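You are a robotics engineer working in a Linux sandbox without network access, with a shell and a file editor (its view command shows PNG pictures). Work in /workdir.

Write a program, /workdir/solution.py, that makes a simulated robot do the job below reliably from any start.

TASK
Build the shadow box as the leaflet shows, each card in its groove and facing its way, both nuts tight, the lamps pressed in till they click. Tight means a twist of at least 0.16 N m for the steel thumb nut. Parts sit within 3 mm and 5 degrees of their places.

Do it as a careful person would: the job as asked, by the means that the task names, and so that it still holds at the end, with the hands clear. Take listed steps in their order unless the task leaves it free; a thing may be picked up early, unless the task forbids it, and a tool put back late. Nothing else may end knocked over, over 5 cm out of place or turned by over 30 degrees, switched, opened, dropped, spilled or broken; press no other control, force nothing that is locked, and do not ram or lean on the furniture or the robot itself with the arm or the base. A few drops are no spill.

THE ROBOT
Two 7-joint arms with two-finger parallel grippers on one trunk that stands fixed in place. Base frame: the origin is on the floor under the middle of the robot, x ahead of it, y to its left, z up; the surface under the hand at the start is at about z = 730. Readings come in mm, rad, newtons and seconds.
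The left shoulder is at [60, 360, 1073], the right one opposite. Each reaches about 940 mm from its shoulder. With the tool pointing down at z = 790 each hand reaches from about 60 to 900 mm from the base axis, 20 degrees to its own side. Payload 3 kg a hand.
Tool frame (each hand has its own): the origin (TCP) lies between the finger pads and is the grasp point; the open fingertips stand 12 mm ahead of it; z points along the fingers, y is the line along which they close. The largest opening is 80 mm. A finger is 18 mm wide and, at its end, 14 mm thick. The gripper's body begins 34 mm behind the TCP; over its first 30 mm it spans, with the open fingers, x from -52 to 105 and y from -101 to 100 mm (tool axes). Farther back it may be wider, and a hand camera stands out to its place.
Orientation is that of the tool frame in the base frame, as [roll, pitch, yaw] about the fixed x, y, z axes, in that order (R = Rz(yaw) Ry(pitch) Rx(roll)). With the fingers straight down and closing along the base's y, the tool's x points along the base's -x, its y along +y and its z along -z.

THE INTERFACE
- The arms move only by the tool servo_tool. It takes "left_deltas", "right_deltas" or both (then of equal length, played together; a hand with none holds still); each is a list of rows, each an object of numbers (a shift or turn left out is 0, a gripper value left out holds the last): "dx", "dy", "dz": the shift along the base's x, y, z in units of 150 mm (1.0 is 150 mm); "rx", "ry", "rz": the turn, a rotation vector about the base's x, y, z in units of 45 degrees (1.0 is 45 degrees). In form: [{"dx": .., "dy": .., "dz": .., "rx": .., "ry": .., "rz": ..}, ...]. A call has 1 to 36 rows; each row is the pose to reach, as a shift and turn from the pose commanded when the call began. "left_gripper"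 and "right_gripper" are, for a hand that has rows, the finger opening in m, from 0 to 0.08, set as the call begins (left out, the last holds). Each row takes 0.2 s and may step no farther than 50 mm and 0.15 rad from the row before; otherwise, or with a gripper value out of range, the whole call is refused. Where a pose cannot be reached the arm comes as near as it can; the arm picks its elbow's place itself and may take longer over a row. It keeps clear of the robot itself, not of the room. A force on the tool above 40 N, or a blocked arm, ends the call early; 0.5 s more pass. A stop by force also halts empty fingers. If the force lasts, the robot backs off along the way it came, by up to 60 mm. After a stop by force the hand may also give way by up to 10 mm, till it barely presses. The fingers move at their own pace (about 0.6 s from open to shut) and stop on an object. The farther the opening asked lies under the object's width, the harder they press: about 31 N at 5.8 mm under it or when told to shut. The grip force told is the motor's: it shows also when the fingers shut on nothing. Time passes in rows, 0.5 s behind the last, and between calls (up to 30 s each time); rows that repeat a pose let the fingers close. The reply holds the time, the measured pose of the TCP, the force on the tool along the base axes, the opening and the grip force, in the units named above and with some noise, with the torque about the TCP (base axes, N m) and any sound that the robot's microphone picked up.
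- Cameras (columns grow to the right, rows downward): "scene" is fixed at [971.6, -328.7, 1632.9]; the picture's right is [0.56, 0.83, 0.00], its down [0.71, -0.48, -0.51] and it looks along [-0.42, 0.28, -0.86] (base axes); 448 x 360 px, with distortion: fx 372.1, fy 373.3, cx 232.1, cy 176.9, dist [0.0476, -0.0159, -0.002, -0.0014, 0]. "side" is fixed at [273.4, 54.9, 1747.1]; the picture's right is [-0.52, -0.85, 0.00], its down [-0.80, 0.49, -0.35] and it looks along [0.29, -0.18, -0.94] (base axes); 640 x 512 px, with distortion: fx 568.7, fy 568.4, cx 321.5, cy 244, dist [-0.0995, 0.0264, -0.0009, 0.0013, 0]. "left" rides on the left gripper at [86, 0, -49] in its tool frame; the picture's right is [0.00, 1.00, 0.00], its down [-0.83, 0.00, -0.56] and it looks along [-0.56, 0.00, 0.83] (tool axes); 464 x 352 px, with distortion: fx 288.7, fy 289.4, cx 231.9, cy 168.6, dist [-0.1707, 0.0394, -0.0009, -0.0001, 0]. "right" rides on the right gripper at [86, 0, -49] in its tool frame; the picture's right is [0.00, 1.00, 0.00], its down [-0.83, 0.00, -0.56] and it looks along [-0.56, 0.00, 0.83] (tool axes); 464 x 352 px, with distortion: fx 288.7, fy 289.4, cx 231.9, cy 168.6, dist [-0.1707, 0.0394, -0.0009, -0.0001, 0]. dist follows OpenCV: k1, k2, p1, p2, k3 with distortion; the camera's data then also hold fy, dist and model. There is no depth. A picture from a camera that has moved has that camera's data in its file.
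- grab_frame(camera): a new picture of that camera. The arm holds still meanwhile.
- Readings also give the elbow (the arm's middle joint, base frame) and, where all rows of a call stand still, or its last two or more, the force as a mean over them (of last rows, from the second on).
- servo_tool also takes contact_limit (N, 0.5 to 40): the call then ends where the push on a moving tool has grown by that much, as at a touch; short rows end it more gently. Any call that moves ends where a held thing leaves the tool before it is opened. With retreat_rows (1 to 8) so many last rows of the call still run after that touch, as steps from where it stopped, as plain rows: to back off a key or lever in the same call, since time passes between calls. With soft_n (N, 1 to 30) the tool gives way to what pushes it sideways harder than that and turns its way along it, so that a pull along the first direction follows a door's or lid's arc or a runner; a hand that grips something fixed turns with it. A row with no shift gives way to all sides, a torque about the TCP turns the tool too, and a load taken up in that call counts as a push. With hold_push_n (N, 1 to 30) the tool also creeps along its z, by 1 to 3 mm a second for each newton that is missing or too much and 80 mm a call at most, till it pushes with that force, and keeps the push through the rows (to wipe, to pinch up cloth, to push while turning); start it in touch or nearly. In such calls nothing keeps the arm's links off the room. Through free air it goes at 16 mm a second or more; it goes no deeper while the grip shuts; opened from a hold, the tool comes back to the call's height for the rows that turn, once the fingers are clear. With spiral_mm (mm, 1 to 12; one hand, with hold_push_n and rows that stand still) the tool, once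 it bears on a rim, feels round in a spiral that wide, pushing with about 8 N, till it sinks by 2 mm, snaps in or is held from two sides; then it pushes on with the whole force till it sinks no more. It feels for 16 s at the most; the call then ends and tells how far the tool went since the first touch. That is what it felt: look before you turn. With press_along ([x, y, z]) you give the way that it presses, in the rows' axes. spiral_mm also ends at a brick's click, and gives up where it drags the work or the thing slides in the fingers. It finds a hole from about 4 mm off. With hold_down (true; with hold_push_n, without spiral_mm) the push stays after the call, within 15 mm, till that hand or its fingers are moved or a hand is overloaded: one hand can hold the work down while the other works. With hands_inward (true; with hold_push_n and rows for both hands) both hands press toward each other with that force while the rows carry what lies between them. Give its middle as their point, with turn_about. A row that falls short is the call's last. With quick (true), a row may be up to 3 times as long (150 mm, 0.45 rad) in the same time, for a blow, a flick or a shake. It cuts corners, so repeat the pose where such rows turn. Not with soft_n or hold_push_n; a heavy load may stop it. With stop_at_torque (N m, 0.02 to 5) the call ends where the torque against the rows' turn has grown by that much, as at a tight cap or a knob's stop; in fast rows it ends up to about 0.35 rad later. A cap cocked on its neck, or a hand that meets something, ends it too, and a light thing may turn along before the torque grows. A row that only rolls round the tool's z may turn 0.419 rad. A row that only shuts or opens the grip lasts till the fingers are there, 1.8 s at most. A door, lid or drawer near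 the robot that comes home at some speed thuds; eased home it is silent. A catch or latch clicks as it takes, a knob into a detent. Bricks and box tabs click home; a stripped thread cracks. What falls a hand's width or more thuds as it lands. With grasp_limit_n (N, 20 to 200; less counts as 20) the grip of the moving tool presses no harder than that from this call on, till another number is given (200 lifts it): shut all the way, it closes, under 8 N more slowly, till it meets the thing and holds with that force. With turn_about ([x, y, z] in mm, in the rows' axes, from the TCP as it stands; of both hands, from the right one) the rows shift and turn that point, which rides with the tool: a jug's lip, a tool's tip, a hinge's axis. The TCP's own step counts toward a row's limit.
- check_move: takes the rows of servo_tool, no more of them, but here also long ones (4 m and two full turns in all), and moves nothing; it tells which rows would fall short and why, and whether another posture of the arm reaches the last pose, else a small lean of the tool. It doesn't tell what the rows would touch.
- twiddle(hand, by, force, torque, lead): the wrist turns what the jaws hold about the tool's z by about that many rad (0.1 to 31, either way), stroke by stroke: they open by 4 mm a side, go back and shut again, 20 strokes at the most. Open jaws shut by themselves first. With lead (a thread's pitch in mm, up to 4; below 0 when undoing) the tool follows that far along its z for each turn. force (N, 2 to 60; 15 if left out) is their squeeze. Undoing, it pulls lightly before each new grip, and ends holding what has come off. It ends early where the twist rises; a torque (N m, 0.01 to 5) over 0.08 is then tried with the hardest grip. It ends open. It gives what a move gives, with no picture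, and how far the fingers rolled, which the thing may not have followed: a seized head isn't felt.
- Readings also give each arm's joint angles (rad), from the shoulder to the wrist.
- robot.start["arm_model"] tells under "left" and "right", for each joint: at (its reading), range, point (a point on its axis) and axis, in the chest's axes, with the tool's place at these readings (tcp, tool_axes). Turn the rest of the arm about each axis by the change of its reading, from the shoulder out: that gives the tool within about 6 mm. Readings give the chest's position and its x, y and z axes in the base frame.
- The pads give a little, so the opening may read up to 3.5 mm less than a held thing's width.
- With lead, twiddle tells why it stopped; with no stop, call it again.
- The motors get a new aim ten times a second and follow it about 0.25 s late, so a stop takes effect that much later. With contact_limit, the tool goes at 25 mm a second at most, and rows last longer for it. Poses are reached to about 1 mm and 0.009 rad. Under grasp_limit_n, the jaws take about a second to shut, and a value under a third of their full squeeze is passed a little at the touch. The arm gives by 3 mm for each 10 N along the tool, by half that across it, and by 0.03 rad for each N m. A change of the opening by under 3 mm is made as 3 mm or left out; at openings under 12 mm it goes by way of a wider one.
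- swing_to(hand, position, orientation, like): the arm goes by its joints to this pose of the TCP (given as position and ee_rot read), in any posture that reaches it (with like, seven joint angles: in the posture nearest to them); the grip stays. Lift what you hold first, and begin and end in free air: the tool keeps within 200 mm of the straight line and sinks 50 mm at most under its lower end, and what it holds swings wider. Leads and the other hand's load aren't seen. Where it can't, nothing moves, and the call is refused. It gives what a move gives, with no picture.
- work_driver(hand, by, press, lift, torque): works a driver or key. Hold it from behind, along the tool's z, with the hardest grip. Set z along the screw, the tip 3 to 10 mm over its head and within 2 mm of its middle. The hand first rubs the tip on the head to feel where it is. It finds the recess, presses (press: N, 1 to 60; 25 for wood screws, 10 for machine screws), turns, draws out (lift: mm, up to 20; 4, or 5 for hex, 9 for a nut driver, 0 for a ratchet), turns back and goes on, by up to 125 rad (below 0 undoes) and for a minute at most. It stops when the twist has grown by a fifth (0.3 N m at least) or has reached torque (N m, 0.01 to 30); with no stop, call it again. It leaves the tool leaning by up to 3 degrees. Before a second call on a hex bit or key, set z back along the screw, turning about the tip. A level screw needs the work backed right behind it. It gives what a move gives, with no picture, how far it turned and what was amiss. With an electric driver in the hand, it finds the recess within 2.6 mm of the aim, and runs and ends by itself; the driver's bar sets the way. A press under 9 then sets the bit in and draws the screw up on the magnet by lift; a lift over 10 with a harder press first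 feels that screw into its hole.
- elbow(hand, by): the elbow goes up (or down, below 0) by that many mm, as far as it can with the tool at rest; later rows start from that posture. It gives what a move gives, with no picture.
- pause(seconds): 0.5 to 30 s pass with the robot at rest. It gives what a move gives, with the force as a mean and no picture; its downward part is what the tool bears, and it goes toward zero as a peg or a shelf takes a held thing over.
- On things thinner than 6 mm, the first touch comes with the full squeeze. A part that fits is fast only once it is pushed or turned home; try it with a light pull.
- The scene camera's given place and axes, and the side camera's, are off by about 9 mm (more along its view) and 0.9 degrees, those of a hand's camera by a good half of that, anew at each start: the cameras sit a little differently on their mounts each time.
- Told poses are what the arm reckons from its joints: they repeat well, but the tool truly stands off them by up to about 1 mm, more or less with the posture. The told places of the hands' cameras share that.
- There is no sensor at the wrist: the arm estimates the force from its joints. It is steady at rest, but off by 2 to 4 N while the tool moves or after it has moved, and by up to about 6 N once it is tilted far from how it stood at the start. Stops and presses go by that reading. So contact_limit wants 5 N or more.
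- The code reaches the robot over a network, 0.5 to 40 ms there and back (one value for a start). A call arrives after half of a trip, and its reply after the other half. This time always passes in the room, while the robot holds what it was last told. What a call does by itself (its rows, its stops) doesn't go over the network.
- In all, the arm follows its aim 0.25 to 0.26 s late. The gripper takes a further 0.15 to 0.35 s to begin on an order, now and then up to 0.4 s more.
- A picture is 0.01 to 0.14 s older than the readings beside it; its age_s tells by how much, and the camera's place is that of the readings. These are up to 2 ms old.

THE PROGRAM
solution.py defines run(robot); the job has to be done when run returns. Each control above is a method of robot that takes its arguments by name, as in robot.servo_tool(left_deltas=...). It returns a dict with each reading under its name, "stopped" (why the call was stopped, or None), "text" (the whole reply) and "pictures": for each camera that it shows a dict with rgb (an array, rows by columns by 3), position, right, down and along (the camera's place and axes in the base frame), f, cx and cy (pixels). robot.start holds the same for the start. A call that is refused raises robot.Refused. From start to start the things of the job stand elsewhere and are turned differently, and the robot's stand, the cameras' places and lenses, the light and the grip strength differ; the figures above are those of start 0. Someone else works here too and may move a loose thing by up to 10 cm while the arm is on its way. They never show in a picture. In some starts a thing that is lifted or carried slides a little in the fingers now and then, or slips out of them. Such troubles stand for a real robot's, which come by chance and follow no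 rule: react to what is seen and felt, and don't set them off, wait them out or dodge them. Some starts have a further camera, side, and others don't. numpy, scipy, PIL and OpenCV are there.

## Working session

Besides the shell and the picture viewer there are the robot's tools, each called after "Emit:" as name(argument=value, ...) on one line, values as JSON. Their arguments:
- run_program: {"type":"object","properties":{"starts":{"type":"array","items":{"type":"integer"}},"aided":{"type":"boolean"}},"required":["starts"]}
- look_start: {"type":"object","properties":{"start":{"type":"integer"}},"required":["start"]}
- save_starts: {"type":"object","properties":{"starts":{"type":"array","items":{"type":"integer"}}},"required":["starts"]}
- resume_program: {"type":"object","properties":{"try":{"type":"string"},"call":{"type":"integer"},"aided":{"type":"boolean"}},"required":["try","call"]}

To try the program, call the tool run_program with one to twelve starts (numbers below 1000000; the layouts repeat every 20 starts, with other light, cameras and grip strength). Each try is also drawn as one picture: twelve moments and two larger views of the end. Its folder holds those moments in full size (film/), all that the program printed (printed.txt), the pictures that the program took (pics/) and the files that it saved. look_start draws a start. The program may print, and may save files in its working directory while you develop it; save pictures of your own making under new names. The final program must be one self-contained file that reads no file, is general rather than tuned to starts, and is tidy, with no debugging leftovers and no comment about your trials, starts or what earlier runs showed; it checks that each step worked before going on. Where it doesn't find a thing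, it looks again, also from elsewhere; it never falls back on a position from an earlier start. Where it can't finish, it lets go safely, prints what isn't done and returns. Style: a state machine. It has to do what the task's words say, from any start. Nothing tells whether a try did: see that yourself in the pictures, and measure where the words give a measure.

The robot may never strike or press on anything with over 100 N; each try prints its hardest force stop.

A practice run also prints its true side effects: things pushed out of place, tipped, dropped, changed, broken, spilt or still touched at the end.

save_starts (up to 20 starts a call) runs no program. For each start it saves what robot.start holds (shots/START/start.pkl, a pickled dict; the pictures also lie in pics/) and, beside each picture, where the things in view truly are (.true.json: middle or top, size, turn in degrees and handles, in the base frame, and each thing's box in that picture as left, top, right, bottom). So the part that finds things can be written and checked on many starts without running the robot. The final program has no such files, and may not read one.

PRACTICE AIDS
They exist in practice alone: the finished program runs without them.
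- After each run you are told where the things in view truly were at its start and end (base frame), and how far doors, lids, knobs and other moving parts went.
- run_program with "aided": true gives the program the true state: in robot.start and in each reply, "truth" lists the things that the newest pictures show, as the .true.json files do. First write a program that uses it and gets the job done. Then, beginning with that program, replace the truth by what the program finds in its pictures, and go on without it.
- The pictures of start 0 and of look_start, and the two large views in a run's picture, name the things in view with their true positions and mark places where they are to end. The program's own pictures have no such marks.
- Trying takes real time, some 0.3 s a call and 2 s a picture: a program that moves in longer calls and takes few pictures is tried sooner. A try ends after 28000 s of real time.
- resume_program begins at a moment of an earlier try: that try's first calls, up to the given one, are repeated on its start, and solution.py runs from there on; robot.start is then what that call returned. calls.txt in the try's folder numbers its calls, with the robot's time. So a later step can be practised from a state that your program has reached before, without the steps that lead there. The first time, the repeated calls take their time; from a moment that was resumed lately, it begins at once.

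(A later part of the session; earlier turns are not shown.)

```bash
cd /workdir; cat src/a_head.py src/b_motion.py src/c_view.py
```

```text
"""Builds the shadow box: eight cards, the lid, two thumb nuts and two lamps.

Lengths are in mm and angles in degrees. A pose is [x, y, z, yaw, pitch, roll]: with all angles
zero the fingers point down and close along y, and the hand camera looks ahead along x; a positive
pitch lifts the camera. Once the case is found, everything is given in the board frame: the origin
lies on the board under the middle of the case, x points to the case's back, y to its left, z up.
"""
import collections
import contextlib
import itertools

import cv2
import numpy as np
from scipy import ndimage
from scipy.optimize import least_squares, linear_sum_assignment
from scipy.spatial.transform import Rotation


# ---------------------------------------------------------------- geometry

DOWN = np.diag([-1.0, 1.0, -1.0])
CAMERA_AT = np.array([86.0, 0.0, -49.0])
CAMERA_AXIS = np.array([-0.562, 0.0, 0.827])


class Trouble(Exception):
    """A step did not go as it should; the text says what happened."""


@contextlib.contextmanager
def only_reported(robot):
    """Trouble inside this block is printed and has no further consequence."""
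    try:
        yield
    except (Trouble, robot.Refused) as trouble:
        print(f'letting go: {trouble}')


def vec(*values):
    return np.array(values, float)


def spin(rotation_vector):
    return cv2.Rodrigues(np.asarray(rotation_vector, float))[0]


def about_z(degrees):
    return spin([0, 0, np.radians(degrees)])


def wrap(degrees, period=360.0):
    return (degrees + period / 2) % period - period / 2


def heading(degrees):
    return about_z(degrees)[:, 0]


def make_pose(point, yaw=0.0, pitch=0.0, roll=0.0):
    return vec(*point, yaw, pitch, roll)


def at_height(pose, z):
    return vec(*pose[:2], z, *pose[3:])


def shifted(pose, shift):
    return vec(*(pose[:3] + shift), *pose[3:])


def attitude(pose):
    return Rotation.from_euler('ZYX', pose[3:], degrees=True).as_matrix() @ DOWN


def viewpoint(target, distance, yaw, pitch):
    """The pose from which the hand camera has the target in the middle of its picture."""
    axes = attitude(vec(0, 0, 0, yaw, pitch, 0))
    return make_pose(target - axes @ (CAMERA_AT + distance * CAMERA_AXIS), yaw, pitch)


class Frame:
    """A frame that is shifted, and turned about the vertical."""

    def __init__(self, x=0.0, y=0.0, z=0.0, yaw=0.0):
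        self.origin, self.yaw, self.axes = vec(x, y, z), yaw, about_z(yaw)

    def outward(self, points):
        return np.asarray(points, float) @ self.axes.T + self.origin

    def inward(self, points):
        return (np.asarray(points, float) - self.origin) @ self.axes

    def pose_outward(self, pose):
        return make_pose(self.outward(pose[:3]), pose[3] + self.yaw, *pose[4:])

    def pose_inward(self, pose):
        return make_pose(self.inward(pose[:3]), pose[3] - self.yaw, *pose[4:])

    def moved(self, x, y, z, yaw):
        return Frame(*self.outward([x, y, z]), self.yaw + yaw)


# ---------------------------------------------------------------- arms

class Linkage:
    """The joints of one arm, in the base frame; tells how well a pose can be reached."""

    def __init__(self, start, side):
        model = start['arm_model'][side]
        chest, axes = np.array(start['chest position']), np.array(start['chest axes'])
        self.at, self.limits = np.array(model['at']), np.array(model['range'])
        self.points = np.array(model['point']) @ axes + chest
        self.axes = np.array(model['axis']) @ axes
        self.tcp = np.array(model['tcp']) @ axes + chest
        self.tool = (np.array(model['tool_axes']) @ axes).T
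        self.shoulder = self.points[0]
        self.sense = np.sign(self.axes[0, 2])

    def forward(self, joints):
        turn, shift, points, axes = np.eye(3), np.zeros(3), [], []
        for point, axis, angle in zip(self.points, self.axes, joints - self.at):
            points.append(turn @ point + shift)
            axes.append(turn @ axis)
            step = spin(axes[-1] * angle)
            turn, shift = step @ turn, step @ (shift - points[-1]) + points[-1]
        return turn @ self.tcp + shift, turn @ self.tool, np.array(points), np.array(axes)

    def solve(self, pose):
        """Joint angles for a pose with the elbow straight above the arm's line, or None."""
        away = pose[:2] - self.shoulder[:2]
        bearing = np.arctan2(away[1], away[0])
        joints = vec(self.sense * bearing, 0.2, 0, 2.0, 0, 1.0, self.sense * (bearing - np.radians(pose[3])))
        free, wanted = [0, 1, 3, 4, 5, 6], attitude(pose)
        for _ in range(25):
            tcp, tool, points, axes = self.forward(joints)
            error = np.r_[(pose[:3] - tcp) / 300, cv2.Rodrigues(wanted @ tool.T)[0].ravel()]
            if np.abs(error).max() < 2e-3:
                return joints
            jacobian = np.c_[np.cross(axes, tcp - points) / 300, axes][free].T
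            step = np.linalg.solve(jacobian.T @ jacobian + 1e-3 * np.eye(6), jacobian.T @ error)
            joints[free] += step / max(1, np.abs(step).max() / 0.4)
        return None

    def margin(self, joints):
        """Radians to the nearest joint limit or to the stretched elbow."""
        if joints is None:
            return -1.0
        to_limits = np.minimum(joints - self.limits[:, 0], self.limits[:, 1] - joints)
        return min(to_limits.min(), joints[3] - 0.6)


class Arm:
    """One arm with its gripper and camera. Poses go in and out in self.frame."""

    def __init__(self, robot, side):
        self.robot, self.side = robot, side
        self.linkage = Linkage(robot.start, side)
        self.rest = vec(450, 520 if side == 'left' else -520, 1100, 0, 0, 0)
        self.frame = Frame()
        self.mount_error = np.zeros(6)
        self.reply, self.sounds = robot.start, ''
        self.aim = self._measured()

    def read(self, name):
        return np.array(self.reply[f'{self.side}_{name}'], float)

    def _measured(self):
        axes = Rotation.from_euler('xyz', self.read('ee_rot')).as_matrix() @ DOWN
        yaw, pitch, roll = Rotation.from_matrix(axes).as_euler('ZYX', degrees=True)
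        away = self.read('position')[:2] - self.linkage.shoulder[:2]
        by_joints = np.degrees(np.arctan2(away[1], away[0]) - self.linkage.sense * self.read('joint angles')[6])
        return make_pose(self.read('position'), by_joints + wrap(yaw - by_joints), pitch, roll)

    @property
    def pose(self):
        return self.frame.pose_inward(self._measured())

    @property
    def goal(self):
        return self.frame.pose_inward(self.aim)

    @property
    def width(self):
        return float(self.read('width'))

    def middle_yaw(self, pose):
        """The yaw at which the wrist stands in the middle of its range."""
        away = self.frame.outward(pose[:3])[:2] - self.linkage.shoulder[:2]
        bearing = np.arctan2(away[1], away[0]) - self.linkage.sense * self.linkage.limits[6].mean()
        return np.degrees(bearing) - self.frame.yaw

    def unwound(self, pose):
        middle = self.middle_yaw(pose)
        return make_pose(pose[:3], middle + wrap(pose[3] - middle), *pose[4:])

    def joints(self, pose):
        return self.linkage.solve(self.frame.pose_outward(pose))

    def ease(self, *poses):
        return min(self.linkage.margin(self.joints(pose)) for pose in poses)

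    def _rows(self, poses):
        back = attitude(self.aim).T
        keys = 'dx', 'dy', 'dz', 'rx', 'ry', 'rz'
        return [dict(zip(keys, np.r_[(pose[:3] - self.aim[:3]) / 150,
                                     Rotation.from_matrix(attitude(pose) @ back).as_rotvec() / (np.pi / 4)].tolist()))
                for pose in poses]

    def _servo(self, poses, grip=None, **options):
        """One call of the servo; returns why it ended early, or None."""
        options[f'{self.side}_deltas'] = self._rows(poses)
        if grip is not None:
            options[f'{self.side}_gripper'] = float(grip) / 1000
        self.reply = self.robot.servo_tool(**options)
        self.sounds += str(self.reply.get('heard') or '')
        stopped, reached = self.reply['stopped'], self._measured()
        miss = max(np.linalg.norm((reached - poses[-1])[:3]), 2 * np.abs(reached - poses[-1])[3:].max())
        if not stopped and miss > 5 and 'out of reach' in self.reply['text']:
            stopped = 'out of reach'
        self.aim = reached if stopped or miss > 1.5 else poses[-1]
        return stopped

    def try_move(self, *waypoints, step=45.0, grip=None, **options):
        """Goes through the waypoints in straight lines; returns why it stopped, or None."""
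        poses, last = [], self.aim
        for pose in map(self.frame.pose_outward, waypoints):
            change = pose - last
            if poses and np.abs(change).max() < 0.01:
                continue
            count = int(np.ceil(max(np.linalg.norm(change[:3]) / step, np.linalg.norm(change[3:]) / 7.5, 1)))
            poses += [last + change * k / count for k in range(1, count + 1)] + [pose]
            last = pose
        poses.pop()
        while poses:
            count = sum(1 for _ in itertools.takewhile(lambda p: np.abs(p - self.aim)[3:].sum() < 165, poses[:36]))
            stopped = self._servo(poses[:count], grip, **options)
            if stopped:
                return stopped
            poses = poses[count:]
        return None

    def move(self, *waypoints, **options):
        stopped = self.try_move(*waypoints, **options)
        if stopped:
            raise Trouble(f'the {self.side} arm stopped: {stopped}')

    def raise_elbow(self):
        """Brings the elbow back above the arm's line where it has swung aside."""
        joints = self.linkage.solve(self.aim)
        if joints is not None:
            sag = self.linkage.forward(joints)[2][3, 2] - self.read('elbow')[2]
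            if sag > 12:
                self.reply = self.robot.elbow(hand=self.side, by=float(sag))

        """Opens or shuts the fingers on the spot; returns the opening reached."""
        self._servo([self.aim] * 4, opening)
        return self.width

    def touch(self, pose, force=7.0, step=3.0):
        """Goes slowly toward a pose; returns whether it met something on the way."""
        stopped = self.try_move(pose, step=step, contact_limit=force)
        if stopped and 'force' not in stopped:
            raise Trouble(f'the {self.side} arm stopped: {stopped}')
        return bool(stopped)

    def press(self, force, rows=6, **options):
        """Pushes on the spot with a set force."""
        stopped = self._servo([self.aim] * rows, hold_push_n=force, **options)
        self.aim = self._measured()
        return stopped

    def twiddle(self, **options):
        """Turns what stands between the fingers; returns why it ended early, or None."""
        self.reply = self.robot.twiddle(hand=self.side, **options)
        self.aim = self._measured()
        return self.reply['stopped']

    def picture(self):
        picture = self.robot.grab_frame(camera=self.side)['pictures'][self.side]
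        return View(picture, self.width, self.frame, self.mount_error)


# ---------------------------------------------------------------- pictures

def box_corners(x, y, z):
    return np.array(list(itertools.product(x, y, z)), float)


def warmth(rgb):
    """High on wood, low on the grey board, whatever the brightness."""
    return (rgb[..., 0] - rgb[..., 2]) / (rgb.sum(-1) + 15)


class View:
    """A hand camera's picture, with the camera's place in a frame."""

    def __init__(self, picture, opening, frame=Frame(), mount_error=np.zeros(6)):
        self.rgb = picture['rgb'].astype(np.float32)
        self.light = np.log(self.rgb.mean(-1) + 4)
        self.cream = self.light + 4 * warmth(self.rgb)
        self.focal, self.middle = vec(picture['f'], picture['fy']), vec(picture['cx'], picture['cy'])
        self.distortion = np.array(picture['dist'], float)
        u, _, v = np.linalg.svd(np.array([picture['right'], picture['down'], picture['along']], float).T)
        self.told_axes, self.told_position = u @ v, np.array(picture['position'], float)
        self.free = self._beside_fingers(opening, mount_error)
        self.place(frame, mount_error)

    def place(self, frame, mount_error):
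        self.position = frame.inward(self.told_position + self.told_axes @ mount_error[:3])
        self.axes = frame.axes.T @ self.told_axes @ spin(mount_error[3:] / 1000)
        return self

    def _beside_fingers(self, opening, mount_error):
        """Marks the pixels that the fingers do not hide."""
        axes = np.c_[vec(0, 1, 0), np.cross(CAMERA_AXIS, vec(0, 1, 0)), CAMERA_AXIS]
        self.position, self.axes = CAMERA_AT + axes @ mount_error[:3], axes @ spin(mount_error[3:] / 1000)
        free, slack = np.ones(self.rgb.shape[:2], np.uint8), 3 if mount_error.any() else 8
        for side in (1, -1):
            inner, across = opening / 2 - slack, (-10 - slack, 10 + slack)
            corners = np.r_[box_corners(across, (side * inner, side * (inner + 14 + 2 * slack)), (-9, 12 + slack)),
                            box_corners(across, (side * (inner + 10), side * (inner + 26 + 2 * slack)), (-22, -34))]
            self._blank(free, corners)
        return free.astype(np.float32)

    def _blank(self, mask, points):
        seen = (points - self.position) @ self.axes
        points = points[np.linalg.norm(seen[:, :2], axis=1) < 2.5 * seen[:, 2]]
        if len(points):
            cv2.fillConvexPoly(mask, cv2.convexHull(np.round(self.project(points)).astype(np.int32)), 0)

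    def beside(self, solids):
        """Marks the pixels that neither the fingers nor these solids hide."""
        free = self.free.astype(np.uint8)
        for frame, half, radius in solids:
            x, y = half + radius
            cuts = np.linspace(-x, x, int(x / 30) + 2), np.linspace(-y, y, int(y / 30) + 2)
            for xs, ys in itertools.product(*(zip(cut, cut[1:]) for cut in cuts)):
                self._blank(free, frame.outward(box_corners(xs, ys, (-frame.origin[2], 0))))
        return free.astype(np.float32)

    def project(self, points):
        seen = (np.asarray(points, float) - self.position) @ self.axes
        depth = np.maximum(seen[..., 2], 1.0)
        x, y = seen[..., 0] / depth, seen[..., 1] / depth
        k1, k2, p1, p2, _ = self.distortion
        r = np.minimum(x * x + y * y, 2.0)
        radial = 1 + k1 * r + k2 * r * r
        return np.stack([x * radial + 2 * p1 * x * y + p2 * (r + 2 * x * x),
                         y * radial + 2 * p2 * x * y + p1 * (r + 2 * y * y)], -1) * self.focal + self.middle

    @staticmethod
    def pick(image, pixels):
        grid = np.clip(pixels, -9, 9999).reshape(-1, pixels.shape[-2], 2).astype(np.float32)
        return cv2.remap(image, grid, None, cv2.INTER_LINEAR).reshape(pixels.shape[:-1] + image.shape[2:])

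    def colours(self, pixels):
        """The colours at these pixels, and which of them lie in the free part of the picture."""
        return self.pick(self.rgb, pixels), self.pick(self.free, pixels) > 0.999

    def sample(self, points):
        return self.colours(self.project(points))


def plane(xs, ys, z):
    """A level grid of points; rows run along x and columns along y."""
    return np.stack(np.broadcast_arrays(np.asarray(xs, float)[:, None], np.asarray(ys, float)[None], float(z)), -1)
```

```bash
cd /workdir; cat src/d1_case.py src/d2_parts.py src/d3_cards.py
```

```text
# ---------------------------------------------------------------- finding the case

def wood_map(view):
    """A picture that is 1 on wood and -1 on grey or white."""
    warm = warmth(cv2.GaussianBlur(view.rgb, (0, 0), 1.0))
    levels = np.clip(warm[view.free > 0] * 500 + 64, 0, 255).astype(np.uint8)
    middle = (cv2.threshold(levels, 0, 1, cv2.THRESH_OTSU)[0] - 64) / 500
    return np.clip((warm - middle) / 0.04, -1, 1).astype(np.float32) * view.free


def mean_wood(views, points):
    pixels = [view.project(points) for view in views]
    seen = sum(View.pick(view.free, p) for view, p in zip(views, pixels))
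    return sum(View.pick(wood_map(view), p) for view, p in zip(views, pixels)) / np.maximum(seen, 1)


def find_board(views, table_z=730.0):
    """The rough board frame from views in the base frame, and how well it fits (up to 1)."""
    board_z, cell = table_z + 9, 4.0
    xs, ys = np.arange(100, 1000, cell), np.arange(-640, 640, cell)
    areas = {0: [(1.0, -70, 70, -80, 80), (-1.0, -186, -90, -310, 130), (-0.3, -90, -25, -315, -95),
                 (0.5, -215, -197, -310, 130), (0.3, -186, 100, -345, -325)],
             108: [(1.0, -70, 70, -80, 80), (-0.5, 78, 100, -80, 80), (-0.3, -70, 70, 88, 104), (-0.3, -70, 70, -104, -88)]}
    maps = {z: mean_wood(views, plane(xs, ys, board_z + z)) for z in areas}
    reach = np.arange(-380, 381, cell)
    best = (-1.0, None)
    for yaw in range(-44, 45, 2):
        x, y, _ = np.moveaxis(Frame(yaw=yaw).inward(plane(reach, reach, 0)), -1, 0)
        score = 0
        for z, patches in areas.items():
            masks = [(weight, (x > x0) & (x < x1) & (y > y0) & (y < y1)) for weight, x0, x1, y0, y1 in patches]
            score = score + cv2.filter2D(maps[z], -1, sum(weight * mask / mask.sum() for weight, mask in masks),
                                         borderType=cv2.BORDER_CONSTANT)
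        score /= sum(abs(patch[0]) for patches in areas.values() for patch in patches)
        i, j = np.unravel_index(score.argmax(), score.shape)
        if score[i, j] > best[0]:
            best = (score[i, j], Frame(xs[i], ys[j], board_z, yaw))
    return best[1], best[0]


def block_edges(half_x, half_y, bottom, top, piece=24.0):
    """Short pieces of a block's edges: their two ends, and the normals of the two faces that meet there."""
    middle, half = vec(0, 0, (top + bottom) / 2), vec(half_x, half_y, (top - bottom) / 2)
    pieces = []
    for along in range(3):
        first, second = np.delete(np.eye(3), along, 0)
        cuts = np.linspace(3 - half[along], half[along] - 3, int(2 * half[along] / piece) + 1)
        for a, b, (t0, t1) in itertools.product((first, -first), (second, -second), zip(cuts, cuts[1:])):
            base = middle + (a + b) * half
            pieces.append([base + t0 * np.eye(3)[along], base + t1 * np.eye(3)[along], a, b])
    return np.array(pieces)


def case_edges():
    edges = block_edges(73, 84, 0, 111)
    x, y, z = edges[:, :2].mean(1).T
    open_front, behind_cleat = (x < -72) & (z > 110), (z < 1) & (np.minimum(abs(x), abs(y)) < 45)
    return edges[~open_front & ~behind_cleat]


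def measure_edges(view, edges, span, by_wood):
    """Looks up to span pixels across each visible edge piece for the real edge.

    Returns the pieces' middles, their normals in the picture and where along these the edge lies.
    """
    middles = edges[:, :2].mean(1)
    toward = view.position - middles
    facing = np.einsum('nkj,nj->nk', edges[:, 2:], toward) / np.linalg.norm(toward, axis=1)[:, None]
    outline = (facing.max(1) > 0) & (facing.min(1) < 0)
    keep = (outline if by_wood else facing.max(1) > 0) & (np.abs(facing).min(1) > 0.06)
    edges, middles = edges[keep], middles[keep]
    along = view.project(edges[:, :1] + np.linspace(0, 1, 9)[:, None] * (edges[:, 1:2] - edges[:, :1]))
    normals = (along[:, -1] - along[:, 0])[:, ::-1] * vec(1, -1)
    length = np.linalg.norm(normals, axis=1)
    outward = view.project(middles + edges[:, 2:].sum(1)) - along[:, 4]
    normals *= (np.sign((normals * outward).sum(1)) / np.maximum(length, 1e-6))[:, None]
    offsets = np.arange(-span - 2, span + 2.1, 0.5)
    rgb, free = view.colours(along[:, :, None] + offsets[:, None] * normals[:, None, None])
    profile = rgb.mean(1)
    if by_wood:
        strength = -ndimage.gaussian_filter1d(warmth(profile), 2, 1, order=1) / 0.004
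    else:
        slope = ndimage.gaussian_filter1d(profile, 1.5, 1, order=1)
        strength = np.linalg.norm(slope, axis=-1) / (0.02 * profile.mean((1, 2))[:, None] + 0.3)
    rows, peak = np.arange(len(edges)), strength[:, 4:-4].argmax(1) + 4
    before, top, after = (strength[rows, peak + k] for k in (-1, 0, 1))
    good = (top > 1) & (top >= np.maximum(before, after)) & free.all((1, 2)) & (length > 6)
    offset = offsets[peak] + 0.25 * (before - after) / np.minimum(before - 2 * top + after, -1e-6)
    return middles[good], normals[good], ((normals * along[:, 4]).sum(1) + offset)[good]


def fit_edges(views, edges, frame, mount_error, spread, spans):
    """Moves a frame, and the camera on its mount, till the edges lie on those in the pictures.

    spread: how far x, y, z, yaw and the six mount errors may be off. Returns the frame, the mount
    error and the share of the measured edge pieces that agree.
    """
    def settle(values):
        change = values * spread
        found, error = frame.moved(*change[:4]), mount_error + change[4:]
        for view in views:
            view.place(found, error)
        return found, error

    def misses(values):
        settle(values)
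        return np.concatenate([(view.project(points) * normals).sum(1) - seen
                               for view, (points, normals, seen) in zip(views, marks)])

    values = np.zeros(10)
    for span in spans:
        settle(values)
        marks = [measure_edges(view, edges, span, by_wood=span > 4) for view in views]
        values = least_squares(lambda v: np.r_[misses(v), 0.3 * v], values, loss='cauchy', f_scale=span / 5).x
    agreeing = np.abs(misses(values)) < 1
    return *settle(values), agreeing.sum() / max(len(agreeing), 8 * len(views))


def calibrate(views, frame, mount_error):
    """The exact board frame and the camera's error on its mount, from views all round the case."""
    spread = vec(10, 10, 5, 3, 5, 5, 5, 8, 8, 8)
    return fit_edges(views, case_edges(), frame, mount_error, spread, (20, 12, 6, 3, 2, 2))


# ---------------------------------------------------------------- finding the loose parts

class Part:
    """A nut, or a lamp on its side: 'at' is the middle of the nut or of the lamp's head, 'yaw' the stem's way."""

    def __init__(self, kind, at, yaw=0.0, score=0.0):
        self.kind, self.at, self.yaw, self.score = kind, vec(*at[:2], 0), yaw, score

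    def solids(self):
        if self.kind == 'nut':
            return [solid(*self.at[:2], 0, 0, 13, radius=12.5)]
        stem = self.at + 17.5 * heading(self.yaw)
        return [solid(*self.at[:2], 10, 11, 22, self.yaw), solid(*stem[:2], 7.5, 0, 16, self.yaw, 5)]


def part_solids(parts):
    return [block for part in parts for block in part.solids()]


def circle(count):
    angles = np.linspace(0, 2 * np.pi, count, endpoint=False)
    return np.c_[np.cos(angles), np.sin(angles), 0 * angles]


def shifts(reach, step):
    ticks = np.arange(-reach, reach + step / 2, step)
    return plane(ticks, ticks, 0).reshape(-1, 3)


def contrast(view, image, points, normals, moves, width, cap):
    """For each move of an outline and each of its points, by how much the image is higher outside than inside."""
    outside, inside = (view.project(points + side * width * normals + moves[:, None]) for side in (1, -1))
    free = View.pick(view.free, outside) * View.pick(view.free, inside)
    return np.tanh((View.pick(image, outside) - View.pick(image, inside)) / cap) * free


def fit_hole(view, middle, radius, reach):
    """The middle of a dark, level hole near a point, and how clear it is (up to 1)."""
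    ring = circle(24)
    for span, step, width in ((reach, 0.75, 1.8), (0.8, 0.1, 1.2)):
        moves = shifts(span, step)
        score = contrast(view, view.light, middle + radius * ring, ring, moves, width, 0.8)
        best = score.mean(1).argmax()
        middle = middle + moves[best]
    return middle, np.sort(score[best])[:12].mean()


def fit_nut(view, at):
    middle, score = fit_hole(view, vec(*at[:2], 13), 3.25, 2.25)
    return Part('nut', middle, 0.0, score)


def lamp_outlines(view, at, yaw):
    """Points and outward normals on the outlines of a lamp's head and stem, at the height of its axis."""
    ring, hulls, outlines = circle(20)[:, [2, 0, 1]], [], []
    for sections in (((-10, 10), (-8.5, 11), (10, 11)), ((10, 4.75), (25.5, 4.75), (28.7, 3.3), (30, 0))):
        body = Frame(*at[:2], 11, yaw).outward(np.vstack([radius * ring + vec(x, 0, 0) for x, radius in sections]))
        rays = body - view.position
        flat = view.position + rays * (11 - view.position[2]) / rays[:, 2:]
        hulls.append(cv2.convexHull(flat[:, :2].astype(np.float32))[:, 0])
    for hull, other in zip(hulls, hulls[::-1]):
        loop = np.r_[hull, hull[:1]].astype(float)
        run = np.r_[0, np.linalg.norm(np.diff(loop, axis=0), axis=1).cumsum()]
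        points = np.stack([np.interp(np.linspace(0, run[-1], 32, endpoint=False), run, c) for c in loop.T], 1)
        tangents = np.roll(points, -1, 0) - np.roll(points, 1, 0)
        normals = np.c_[tangents[:, 1], -tangents[:, 0], np.zeros(32)] / np.linalg.norm(tangents, axis=1)[:, None]
        own = np.array([cv2.pointPolygonTest(other, tuple(p), True) < -1 for p in points])
        own |= ~own.any()
        outlines.append((np.c_[points, np.full(32, 11.0)][own], normals[own]))
    return outlines


def fit_lamp(view, at):
    """The lamp whose dark head lies near a point."""
    best = Part('lamp', at, 0.0, -1.0)
    for turn, turn_step, reach, step, width in ((180, 10, 6, 2, 3.0), (10, 2.5, 2, 0.5, 1.5), (2, 1, 0.5, 0.25, 1.2)):
        moves, rough, best = shifts(reach, step), best, Part('lamp', at, 0.0, -1.0)
        for yaw in rough.yaw + np.arange(-turn, turn + 0.1, turn_step):
            head, stem = lamp_outlines(view, rough.at, yaw)
            score = (contrast(view, view.light, *head, moves, width, 0.5).mean(1)
                     - contrast(view, view.cream, *stem, moves, width, 0.7).mean(1)) / 2
            if score.max() > best.score:
                best = Part('lamp', rough.at + moves[score.argmax()], wrap(yaw), score.max())
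    return best


def beyond(image, way):
    """A map of what lies a step away from each cell."""
    return np.roll(image, tuple(-np.round(way[:2]).astype(int)), (0, 1))


def disc(radius):
    return cv2.getStructuringElement(cv2.MORPH_ELLIPSE, (2 * radius + 1, 2 * radius + 1))


def hole_map(light):
    return np.min([beyond(light, 7.5 * way) for way in circle(8)], 0) - light


def lamp_map(light, cream):
    """High where a dark head has a cream stem on some side."""
    head, scores = cv2.dilate(light, disc(4)), []
    light, cream = (cv2.GaussianBlur(image, (0, 0), 1.5) for image in (light, cream))
    for along in circle(24):
        across = vec(-along[1], along[0], 0)
        board = np.mean([beyond(light, 18 * way) for way in (across, -across, -along)], 0)
        stem = beyond(cream, 21 * along) - np.maximum(*(beyond(cream, 21 * along + k * across) for k in (11, -11)))
        scores.append(np.sqrt(np.clip(board - head, 0, 2) * np.clip(stem, 0, 2)))
    return np.max(scores, 0)


def find_parts(views, solids):
    """The nuts and lamps that lie on the board in these views, the clearest first."""
    grid = plane(np.arange(-216, 198), np.arange(-346, 347), 12)
    on_board = np.pad(np.ones(np.subtract(grid.shape[:2], 60)), 30)
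    holes, lamps, weights = [], [], []
    for view in views:
        pixels = view.project(grid)
        light = cv2.GaussianBlur(View.pick(view.light, pixels), (0, 0), 1.1)
        free = (View.pick(view.beside(solids), pixels) > 0.999).astype(np.uint8)
        distance = np.linalg.norm(grid - view.position, axis=-1)
        steep = (view.position[2] - 12) / distance
        holes.append(hole_map(light))
        lamps.append(lamp_map(light, View.pick(view.cream, pixels)))
        weights.append(on_board * cv2.erode(free, disc(8)) * (steep > 0.55) * (200 * steep / distance) ** 4)
    weights, guesses, parts = np.array(weights), [], []
    for fit, images, least in ((fit_lamp, lamps, 0.15), (fit_nut, holes, 0.08)):
        answer = ((weights * images).sum(0) / np.maximum(weights.sum(0), 0.02)).astype(np.float32)
        for _ in range(8):
            i, j = np.unravel_index(answer.argmax(), answer.shape)
            if answer[i, j] < least:
                break
            cv2.circle(answer, (int(j), int(i)), 15, 0, -1)
            guesses.append(fit(views[weights[:, i, j].argmax()], grid[i, j]))
    for part in sorted(guesses, key=lambda guess: -guess.score):
        if part.score > 0.47 and distance_to(part.at, solids + part_solids(parts)) > 3:
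            parts.append(part)
    return parts


LID_HOLES = np.array([(55.5, 35, 5), (55.5, -35, 5), (0, 76.5, 3.7), (0, -76.5, 3.7)])


def lid_solids(lid):
    return [solid(*lid.origin[:2], 74, 85, 6, lid.yaw), solid(*lid.outward([-5, 0, 0])[:2], 9, 31, 24, lid.yaw)]


def fit_lid(view, lid, reach, holes=LID_HOLES):
    """Moves a lid's frame (on its top face) onto its holes; returns it with the number of holes that agree."""
    found = [fit_hole(view, lid.outward([x, y, 0]), radius, reach) for x, y, radius in holes]
    clear = np.array([score > 0.2 for _, score in found])
    if not clear.any():
        return lid, 0
    model, seen = holes[clear, :2] @ [1, 1j], np.array([at for at, _ in found])[clear, :2] @ [1, 1j]
    turn = np.exp(1j * np.angle(((seen - seen.mean()) * np.conj(model - model.mean())).sum() + np.exp(1j * np.radians(lid.yaw))))
    middle = seen.mean() - turn * model.mean()
    agreeing = (np.abs(middle + turn * model - seen) < 1.5).sum()
    return Frame(middle.real, middle.imag, lid.origin[2], np.degrees(np.angle(turn))), agreeing


def find_lid(views, solids):
    """The frame of the lid where it lies on the board, or None."""
    xs, ys, reach = np.arange(-260, 260, 3.0), np.arange(-420, 200, 3.0), np.arange(-135, 136, 3.0)
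    pixels = [view.project(plane(xs, ys, 6)) for view in views]
    free = [View.pick(view.beside(solids), p) for view, p in zip(views, pixels)]
    wood = sum(View.pick(wood_map(view), p) * f for view, p, f in zip(views, pixels, free)) / np.maximum(sum(free), 1)
    guesses = []
    for yaw in range(0, 180, 3):
        edge = (np.abs(Frame(yaw=yaw).inward(plane(reach, reach, 0))[..., :2]) - vec(73, 84)).max(-1)
        inside, rim = edge < 0, (edge > 0) & (edge < 12)
        score = cv2.filter2D(wood, -1, inside / inside.sum() - 0.5 * rim / rim.sum(), borderType=cv2.BORDER_CONSTANT)
        score[(np.abs(xs) > 130)[:, None] | (ys < -290)] = 0
        i, j = np.unravel_index(score.argmax(), score.shape)
        guesses.append((score[i, j], xs[i], ys[j], yaw))
    _, x, y, yaw = max(guesses)
    views = sorted(views, key=lambda view: np.linalg.norm(view.position - vec(x, y, 0)))
    for view, turn in itertools.product(views, (0, 180, 90, 270)):
        lid, agreeing = fit_lid(view, Frame(x, y, 6, yaw + turn), 9)
        if agreeing >= 3:
            return lid
    return None


# ---------------------------------------------------------------- telling the cards apart

# In the order of the leaflet, back groove first. A tint holds the logarithms of brightness, red over
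# green and blue over green, less their means over the eight cards.
CARD_TINTS = {'blue card': (-0.52, -0.35, 0.64), 'gold card': (0.23, 0.34, -0.77), 'grey card': (0.19, 0.08, 0.11),
              'teal card': (-0.26, -1.05, 0.11), 'green card': (-0.35, -0.67, -0.31), 'red card': (-0.70, 1.46, 0.13),
              'white card': (0.70, 0.11, 0.01), 'pane': (0.70, 0.07, 0.08)}
GROOVES = dict(zip(CARD_TINTS, np.arange(35.0, -64, -14)))
SLOTS, RACK_Y = np.arange(-143.0, 110, 36), 215.0


class Card:
    """A card's place in the rack and the tint it shows there."""

    def __init__(self, x, tint):
        self.x, self.y, self.tint, self.handled = x, RACK_Y, tint, False

    def shows(self, views, x, y, z):
        """Whether the card's top bar is seen at a place."""
        return any(tint_gap(band_tints(views, x, y, z), self.tint) < 0.55)


def band_tints(views, x, y, z):
    """The tints seen along a level band of an upright card; one row for each view that sees it well."""
    points = plane([x], y + np.arange(-52, 53, 4), z)[0] + vec(0, 0, 1) * np.array([-2, 0, 2])[:, None, None]
    rows = []
    for view in views:
        toward = view.position - points[1].mean(0)
        rgb, free = view.sample(points + vec(np.sign(toward[0]), 0, 0))
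        if free.mean() > 0.5 and 0.15 < abs(toward[0]) / toward[2] < 2:
            red, green, blue = np.log(np.median(rgb[free], 0) + 2)
            rows.append([(red + green + blue) / 3, red - green, blue - green])
    return np.array(rows).reshape(-1, 3)


def tint_gap(first, second):
    return np.linalg.norm((first - second) * vec(0.25, 1, 1), axis=-1)


def match_cards(views):
    """The cards in the rack by their names; None where they cannot be told apart."""
    rows = [band_tints(views, x, RACK_Y, 93) for x in SLOTS]
    if not all(map(len, rows)):
        return None
    tints = np.array([row.mean(0) for row in rows])
    gaps = tint_gap(np.array(list(CARD_TINTS.values()))[:, None], tints - tints.mean(0))
    cards, slots = linear_sum_assignment(gaps ** 2)
    if gaps[cards, slots].max() > 0.6:
        return None
    return {name: Card(SLOTS[k], tints[k]) for name, k in zip(CARD_TINTS, slots)}


def card_middle(view, x, y):
    """Where a card stands along its slot, from the two ends of its plain top bar."""
    ys = y + np.arange(-110, 110.1, 0.5)
    face = x + np.sign(view.position[0] - x)
    rgb, free = view.sample(np.concatenate([plane([face], ys, z) for z in (91, 93, 95, 97)]))
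    slope = ndimage.gaussian_filter1d(np.log(rgb + 4), 2, 1, order=1).mean(0)
    edge = np.sqrt(np.linalg.norm(slope, axis=-1)) * ndimage.minimum_filter1d(free.all(0), 13)
    inside = ndimage.maximum_filter1d(edge, 250)
    return ys[136 + (edge[:-272] + edge[272:] - inside[136:-136]).argmax()]
```

```bash
cd /workdir; cat src/e_space.py src/f_grasp.py; for f in tmp/map7.txt tmp/map2.txt tmp/map0.txt; do echo $f; cat $f; done
```

```text
# ---------------------------------------------------------------- room for the hand

def box_edges(x, y, z, spacing=7.0):
    ticks = [np.linspace(a, b, int(abs(b - a) / spacing) + 2) for a, b in (x, y, z)]
    points = np.stack(np.meshgrid(*ticks, indexing='ij'), -1).reshape(-1, 3)
    return points[((points == vec(x[0], y[0], z[0])) | (points == vec(x[1], y[1], z[1]))).sum(1) >= 2]


def finger_points(opening):
    half = opening / 2
    return np.vstack([box_edges(x, (side * (half + y[0]), side * (half + y[1])), z, 5) for side in (1, -1)
                      for x, y, z in (((-9, 9), (0, 14), (-8, 12)), ((-10, 10), (10, 26), (-34, -22)))])


def body_points():
    """The gripper's body, its camera and the wrist, in tool axes."""
    outline = np.array([(28, -91), (71, -65), (94, -49), (106, -67), (83, -82)], float)
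    camera = [(x, y, z) for a, b in zip(outline, outline[1:]) for x, z in np.linspace(a, b, 5) for y in (-13, 0, 13)]
    wrist = [(44 * np.cos(a), 44 * np.sin(a), z) for a in np.linspace(0, 2 * np.pi, 16, endpoint=False)
             for z in np.linspace(-107, -250, 7)]
    return np.vstack([box_edges((-20, 20), (-103, 103), (-107, -34), 10), box_edges((-7, 7), (-103, 103), (-34, -34), 10),
                      box_edges((-52, -28), (-16, 16), (-80, -44)), box_edges((-30, 30), (-90, 90), (-150, -110), 20),
                      camera, wrist])


BODY = body_points()


def solid(x, y, half_x, half_y, top, yaw=0.0, radius=0.0):
    """An upright block on the board, with its outline grown by a radius."""
    return Frame(x, y, top, yaw), vec(half_x, half_y), radius


FIXTURES = [solid(0, 0, 74, 85, 117), solid(-5, 0, 9, 31, 135),
            solid(0, 0, 83, 26, 8), solid(0, 0, 26, 94, 8),
            solid(0, 76.5, 0, 0, 131, radius=13), solid(0, -76.5, 0, 0, 131, radius=13),
            solid(-17, 152.5, 159, 8, 30), solid(-17, 277.5, 159, 8, 30),
            solid(-106, -220, 0, 0, 22, radius=12), solid(-106, -280, 0, 0, 22, radius=12),
            solid(0, -640, 300, 305, 25), solid(166, -640, 25, 300, 50)]
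CARDS_IN_RACK = solid(-17, 215, 128, 69, 100)


def distance_to(points, solids):
    """How far each point stands off the solids and the leaflet."""
    x, y, z = np.moveaxis(points, -1, 0)
    gap = np.maximum.reduce([(169 + 0.577 * z - x) * 0.866, np.abs(y) - 210, z - 265])
    for frame, half, radius in solids:
        local = frame.inward(points)
        out = np.abs(local[..., :2]) - half
        beside = np.linalg.norm(np.maximum(out, 0), axis=-1) + np.minimum(out.max(-1), 0) - radius
        gap = np.minimum(gap, np.maximum(beside, local[..., 2]))
    return gap


def hand_room(pose, opening, solids):
    """The least gap round the hand at a pose; the way straight up from it is at least as free."""
    axes = attitude(pose)
    body, fingers = BODY @ axes.T + pose[:3], finger_points(opening) @ axes.T + pose[:3]
    return min(distance_to(np.r_[body, fingers], solids).min(), body[:, 2].min() + 4)


def reachable(arm, pose, solids, least=0.1):
    """Whether the joints reach a pose with ease, with the forearm clear of everything."""
    joints = arm.joints(pose)
    if arm.linkage.margin(joints) < least:
        return False
    points = arm.frame.inward(arm.linkage.forward(joints)[2])
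    forearm = np.r_[np.linspace(points[3], points[5], 5), [(points[5] + points[6]) / 2]]
    return min(distance_to(forearm, solids).min(), forearm[:, 2].min()) > 80


def route(arm, pose, solids, level):
    """Waypoints to a pose: straight up to a level, across, straight down. None if there is no way."""
    start = arm.goal
    outward = (start[:2] + pose[:2]) / 2 - arm.frame.inward(arm.linkage.shoulder)[:2]
    comfort = outward * (520 / np.linalg.norm(outward) - 1)
    for rise, detour in itertools.product((0, 50, 100), (None, 0, 0.5, 1)):
        way = [at_height(end, max(end[2], level + rise)) for end in (start, pose)]
        if detour is not None:
            middle = (way[0] + way[1]) / 2
            way.insert(1, make_pose(middle[:3] + detour * vec(*comfort, 0), middle[3]))
        between = [p for a, b in zip(way, way[1:]) for p in np.linspace(a, b, 7)[1:-1]] + way[1:]
        if all(hand_room(p, 80, solids) > 10 and reachable(arm, p, solids, 0.05) for p in between):
            return way + [pose]
    return None


# ---------------------------------------------------------------- planning grasps

LEVEL, CARD_LEVEL = 185.0, 236.0
LAMP_TILT = 45.0
SORTING_PLACE = vec(60, -215, 0)


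class Grasp:
    """A way to take a thing: the arm, its pose, the thing's width, the opening beforehand and the level to carry at."""

    def __init__(self, arm, pose, width, opening, level=LEVEL):
        self.arm, self.pose, self.width, self.opening, self.level = arm, arm.unwound(pose), width, opening, level

    def at(self, pose):
        return Grasp(self.arm, pose, self.width, self.opening, self.level)

    def room(self, solids):
        return hand_room(self.pose, self.opening, solids)

    def in_reach(self, solids):
        return all(reachable(self.arm, pose, solids) for pose in (self.pose, at_height(self.pose, self.level)))

    def fits(self, solids, room=3.0):
        return self.room(solids) >= room and self.in_reach(solids)


def low_pose(at, yaw, pitch):
    """The pose with the pads round a point and the fingertips just over the board."""
    tilt = np.radians(abs(pitch))
    pose = make_pose(vec(*at[:2], 2 + 12 * np.cos(tilt) + 9 * np.sin(tilt)), yaw, pitch)
    return shifted(pose, -3 * attitude(pose)[:, 2] * vec(1, 1, 0))


def working_grasps(arm, part):
    """Grasps from which a part goes straight into the box.

    A nut is taken upright. A lamp is taken leaning over its head, so that its stem points down
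    once the hand leans as far the other way.
    """
    if part.kind == 'lamp':
        return [Grasp(arm, low_pose(part.at, part.yaw + 180, LAMP_TILT), 22, 34)]
    return [Grasp(arm, low_pose(part.at, yaw, 0), 25, 37) for yaw in range(0, 360, 10)]


def other_grasps(arm, part):
    """Grasps that are only good for moving a part into the open, each with what speaks against it."""
    if part.kind == 'nut':
        ways = [(0, turn, 25, 37, 0) for turn in range(0, 360, 10)]
    else:
        ways = [(10, turn, 40, 50, 6) for turn in (90, -90)]
        ways += [(along, end + skew, width, opening + abs(skew) / 4, cost + abs(skew) / 6)
                 for along, width, opening, cost in ((0, 22, 34, 0), (0, 22, 29, 2.5), (22, 9.5, 19, 4))
                 for end in (0, 180) for skew in (0, 15, -15, 30, -30)]
    return [(Grasp(arm, low_pose(part.at + along * heading(part.yaw), part.yaw + turn, pitch), width, opening),
             cost + abs(pitch) / 12)
            for along, turn, width, opening, cost in ways for pitch in (0, 12, -12, 24, -24, -32, 35, 45, 50)]


def best_grasp(choices, solids):
    rooms = [grasp.room(solids) for grasp, _ in choices]
    for k in np.argsort([cost - min(room, 10) for room, (_, cost) in zip(rooms, choices)], kind='stable'):
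        if rooms[k] >= 2 and choices[k][0].in_reach(solids):
            return choices[k][0]
    return None


def plan_grasp(arms, part, solids):
    """The best grasp on a part, or None, and whether the part can go straight into the box from it."""
    for arm in arms:
        working = [(grasp, abs(grasp.pose[3] - arm.middle_yaw(grasp.pose)) / 90) for grasp in working_grasps(arm, part)]
        grasp = best_grasp(working, solids)
        if grasp and grasp.room(solids) >= 5:
            return grasp, True
        grasp = best_grasp(other_grasps(arm, part), solids)
        if grasp:
            return grasp, False
    return None, False


def easy_to_take(arms, part, solids):
    grasp, _ = plan_grasp(arms, part, solids)
    return grasp is not None and grasp.room(solids) >= 4


def plan_set_down(grasp, part, worker, solids):
    """A free place for a held part, if may be one where the worker can take it for the box.

    Returns the release and the part as it will lie.
    """
    in_hand = 90 * np.round((part.yaw - grasp.pose[3]) / 90)
    offset = (part.at - grasp.pose[:3]) @ about_z(grasp.pose[3])
    places = plane(np.arange(-160, 121, 20), np.arange(-295, 66, 20), 0).reshape(-1, 3)
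    places = sorted(places[distance_to(places, solids) > 40], key=lambda place: np.linalg.norm(place - SORTING_PLACE))
    second_best = []
    for place, turn in itertools.product(places, (0, -30, 30, -60, 60, 180, 150, -150, -90, 90, 120, -120)):
        moved = Part(part.kind, place, 105 + turn)
        yaw = moved.yaw - in_hand
        release = grasp.at(make_pose(place - about_z(yaw) @ offset, yaw, grasp.pose[4]))
        if release.fits(solids, 8):
            if any(second.fits(solids, 8) for second in working_grasps(worker, moved)):
                return release, moved
            second_best.append((release, moved))
    return second_best[0] if second_best else (None, None)


def card_grasp(arm, card):
    return Grasp(arm, vec(card.x, card.y, 92, 90 if arm.side == 'right' else -90, 0, 0), 2, 20, CARD_LEVEL)


def lid_grasp(arm, lid, side):
    return Grasp(arm, lid.pose_outward(vec(-5, 0, 14, side, 0, 0)), 16, 36)


def outline(frame, half_x, half_y):
    return frame.outward(box_edges((-half_x, half_x), (-half_y, half_y), (0, 0)))


def plan_lid_move(grasp, lid, solids):
    """A release that leaves the lid clear of the way out of the gap, and the lid as it will lie."""
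    for x, yaw in itertools.product((60, 80, 40, 20, 0), (90, -90)):
        place = Frame(x, -250, 6, yaw)
        release = lid_grasp(grasp.arm, place, grasp.pose[3] - lid.yaw)
        if distance_to(outline(place, 73, 84) - vec(0, 0, 5), solids).min() > 4 and release.fits(solids):
            return release, place
    return None, None


def plan_stroke(arm, part, solids):
    """The poses of a stroke with a card that pushes a part out of the gap between the case and the leaflet.

    The card is wider than the gap, so it stands slantwise, and the part drifts toward its trailing end.
    That end runs along the case and close round its corner. Where there is no room to start like that,
    the part is first pushed a little way with the opposite slant.
    """
    for slant, track in ((-53, [(127, 200), (127, -85), (118, -105), (118, -142), (85, -146), (61, -164)]),
                         (53, [(127, 200), (127, -40)])):
        back, track = heading(slant + 90)[:2], np.array(track, float)
        behind = 5 + max((block.outward(box_corners((-x, x), (-y, y), [0]))[:, :2] @ back).max() + radius
                         for block, (x, y), radius in part.solids())
        start = [np.interp(-behind, -track @ back, values) for values in track.T]
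        stroke = [arm.unwound(vec(*point, 99.5, slant % 180, 0, 0)) for point in (start, *track[track @ back < behind])]
        edge = outline(Frame(*start, 8.5, slant), 68, 1)
        if len(stroke) > 1 and distance_to(edge, solids).min() > 0 and all(reachable(arm, p, solids) for p in stroke):
            return stroke
    return None


def plan_lamp_entry(grasp, part, socket, solids):
    """The pose at which a held lamp stands upright with its stem 12 mm deep in a socket."""
    head = (part.at + vec(0, 0, 11) - grasp.pose[:3]) @ attitude(grasp.pose)
    choices = []
    for yaw in range(0, 360, 5):
        pose = make_pose(socket + vec(0, 0, 18), yaw, -LAMP_TILT)
        choices.append((grasp.at(shifted(pose, -attitude(pose) @ head)), abs(wrap(yaw - 115)) / 30))
    return best_grasp(choices, solids)


def plan_view(arm, target, distance, yaw, pitch, solids):
    """A pose in reach that looks at a point, as near to the wanted way of looking as may be."""
    changes = itertools.product((0, 20, -20, 45, -45, 90, -90, 135, -135, 180), (0, -8, 8, -16, 16, -24), (0, 50, 100))
    for turn, lift, farther in sorted(changes, key=lambda c: abs(c[0]) / 20 + abs(c[1]) / 6 + c[2] / 30):
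        pose = arm.unwound(viewpoint(target, distance + farther, yaw + turn, pitch + lift))
        if hand_room(pose, 80, solids) > 22 and Grasp(arm, pose, 0, 80, max(pose[2], LEVEL)).in_reach(solids):
            return pose
    return None
tmp/map7.txt
layout 7 [538.  -5. 739.]
      -175 -160 -145 -130 -115 -100  -85  -70  -55  -40  -25  -10    5   20   35   50   65   80   95  110  125  140  155
Traceback (most recent call last):
  File "/workdir/tmp/t12.py", line 10, in <module>
    for p in [Part('nut',vec(x,y))]+[Part('lamp',vec(x,y)-10*heading(a),a) for a in (0,60,120)]:
                                                 ~~~~~~~~^~~~~~~~~~~~~~
ValueError: operands could not be broadcast together with shapes (2,) (3,) 
tmp/map2.txt
layout 2 [438.  -5. 739.]
      -175 -160 -145 -130 -115 -100  -85  -70  -55  -40  -25  -10    5   20   35   50   65   80   95  110  125  140  155
Traceback (most recent call last):
  File "/workdir/tmp/t12.py", line 10, in <module>
    for p in [Part('nut',vec(x,y))]+[Part('lamp',vec(x,y)-10*heading(a),a) for a in (0,60,120)]:
                                                 ~~~~~~~~^~~~~~~~~~~~~~
ValueError: operands could not be broadcast together with shapes (2,) (3,) 
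tmp/map0.txt
layout 0 [638. -55. 739.]
      -175 -160 -145 -130 -115 -100  -85  -70  -55  -40  -25  -10    5   20   35   50   65   80   95  110  125  140  155
Traceback (most recent call last):
  File "/workdir/tmp/t12.py", line 10, in <module>
    for p in [Part('nut',vec(x,y))]+[Part('lamp',vec(x,y)-10*heading(a),a) for a in (0,60,120)]:
                                                 ~~~~~~~~^~~~~~~~~~~~~~
ValueError: operands could not be broadcast together with shapes (2,) (3,) 
```

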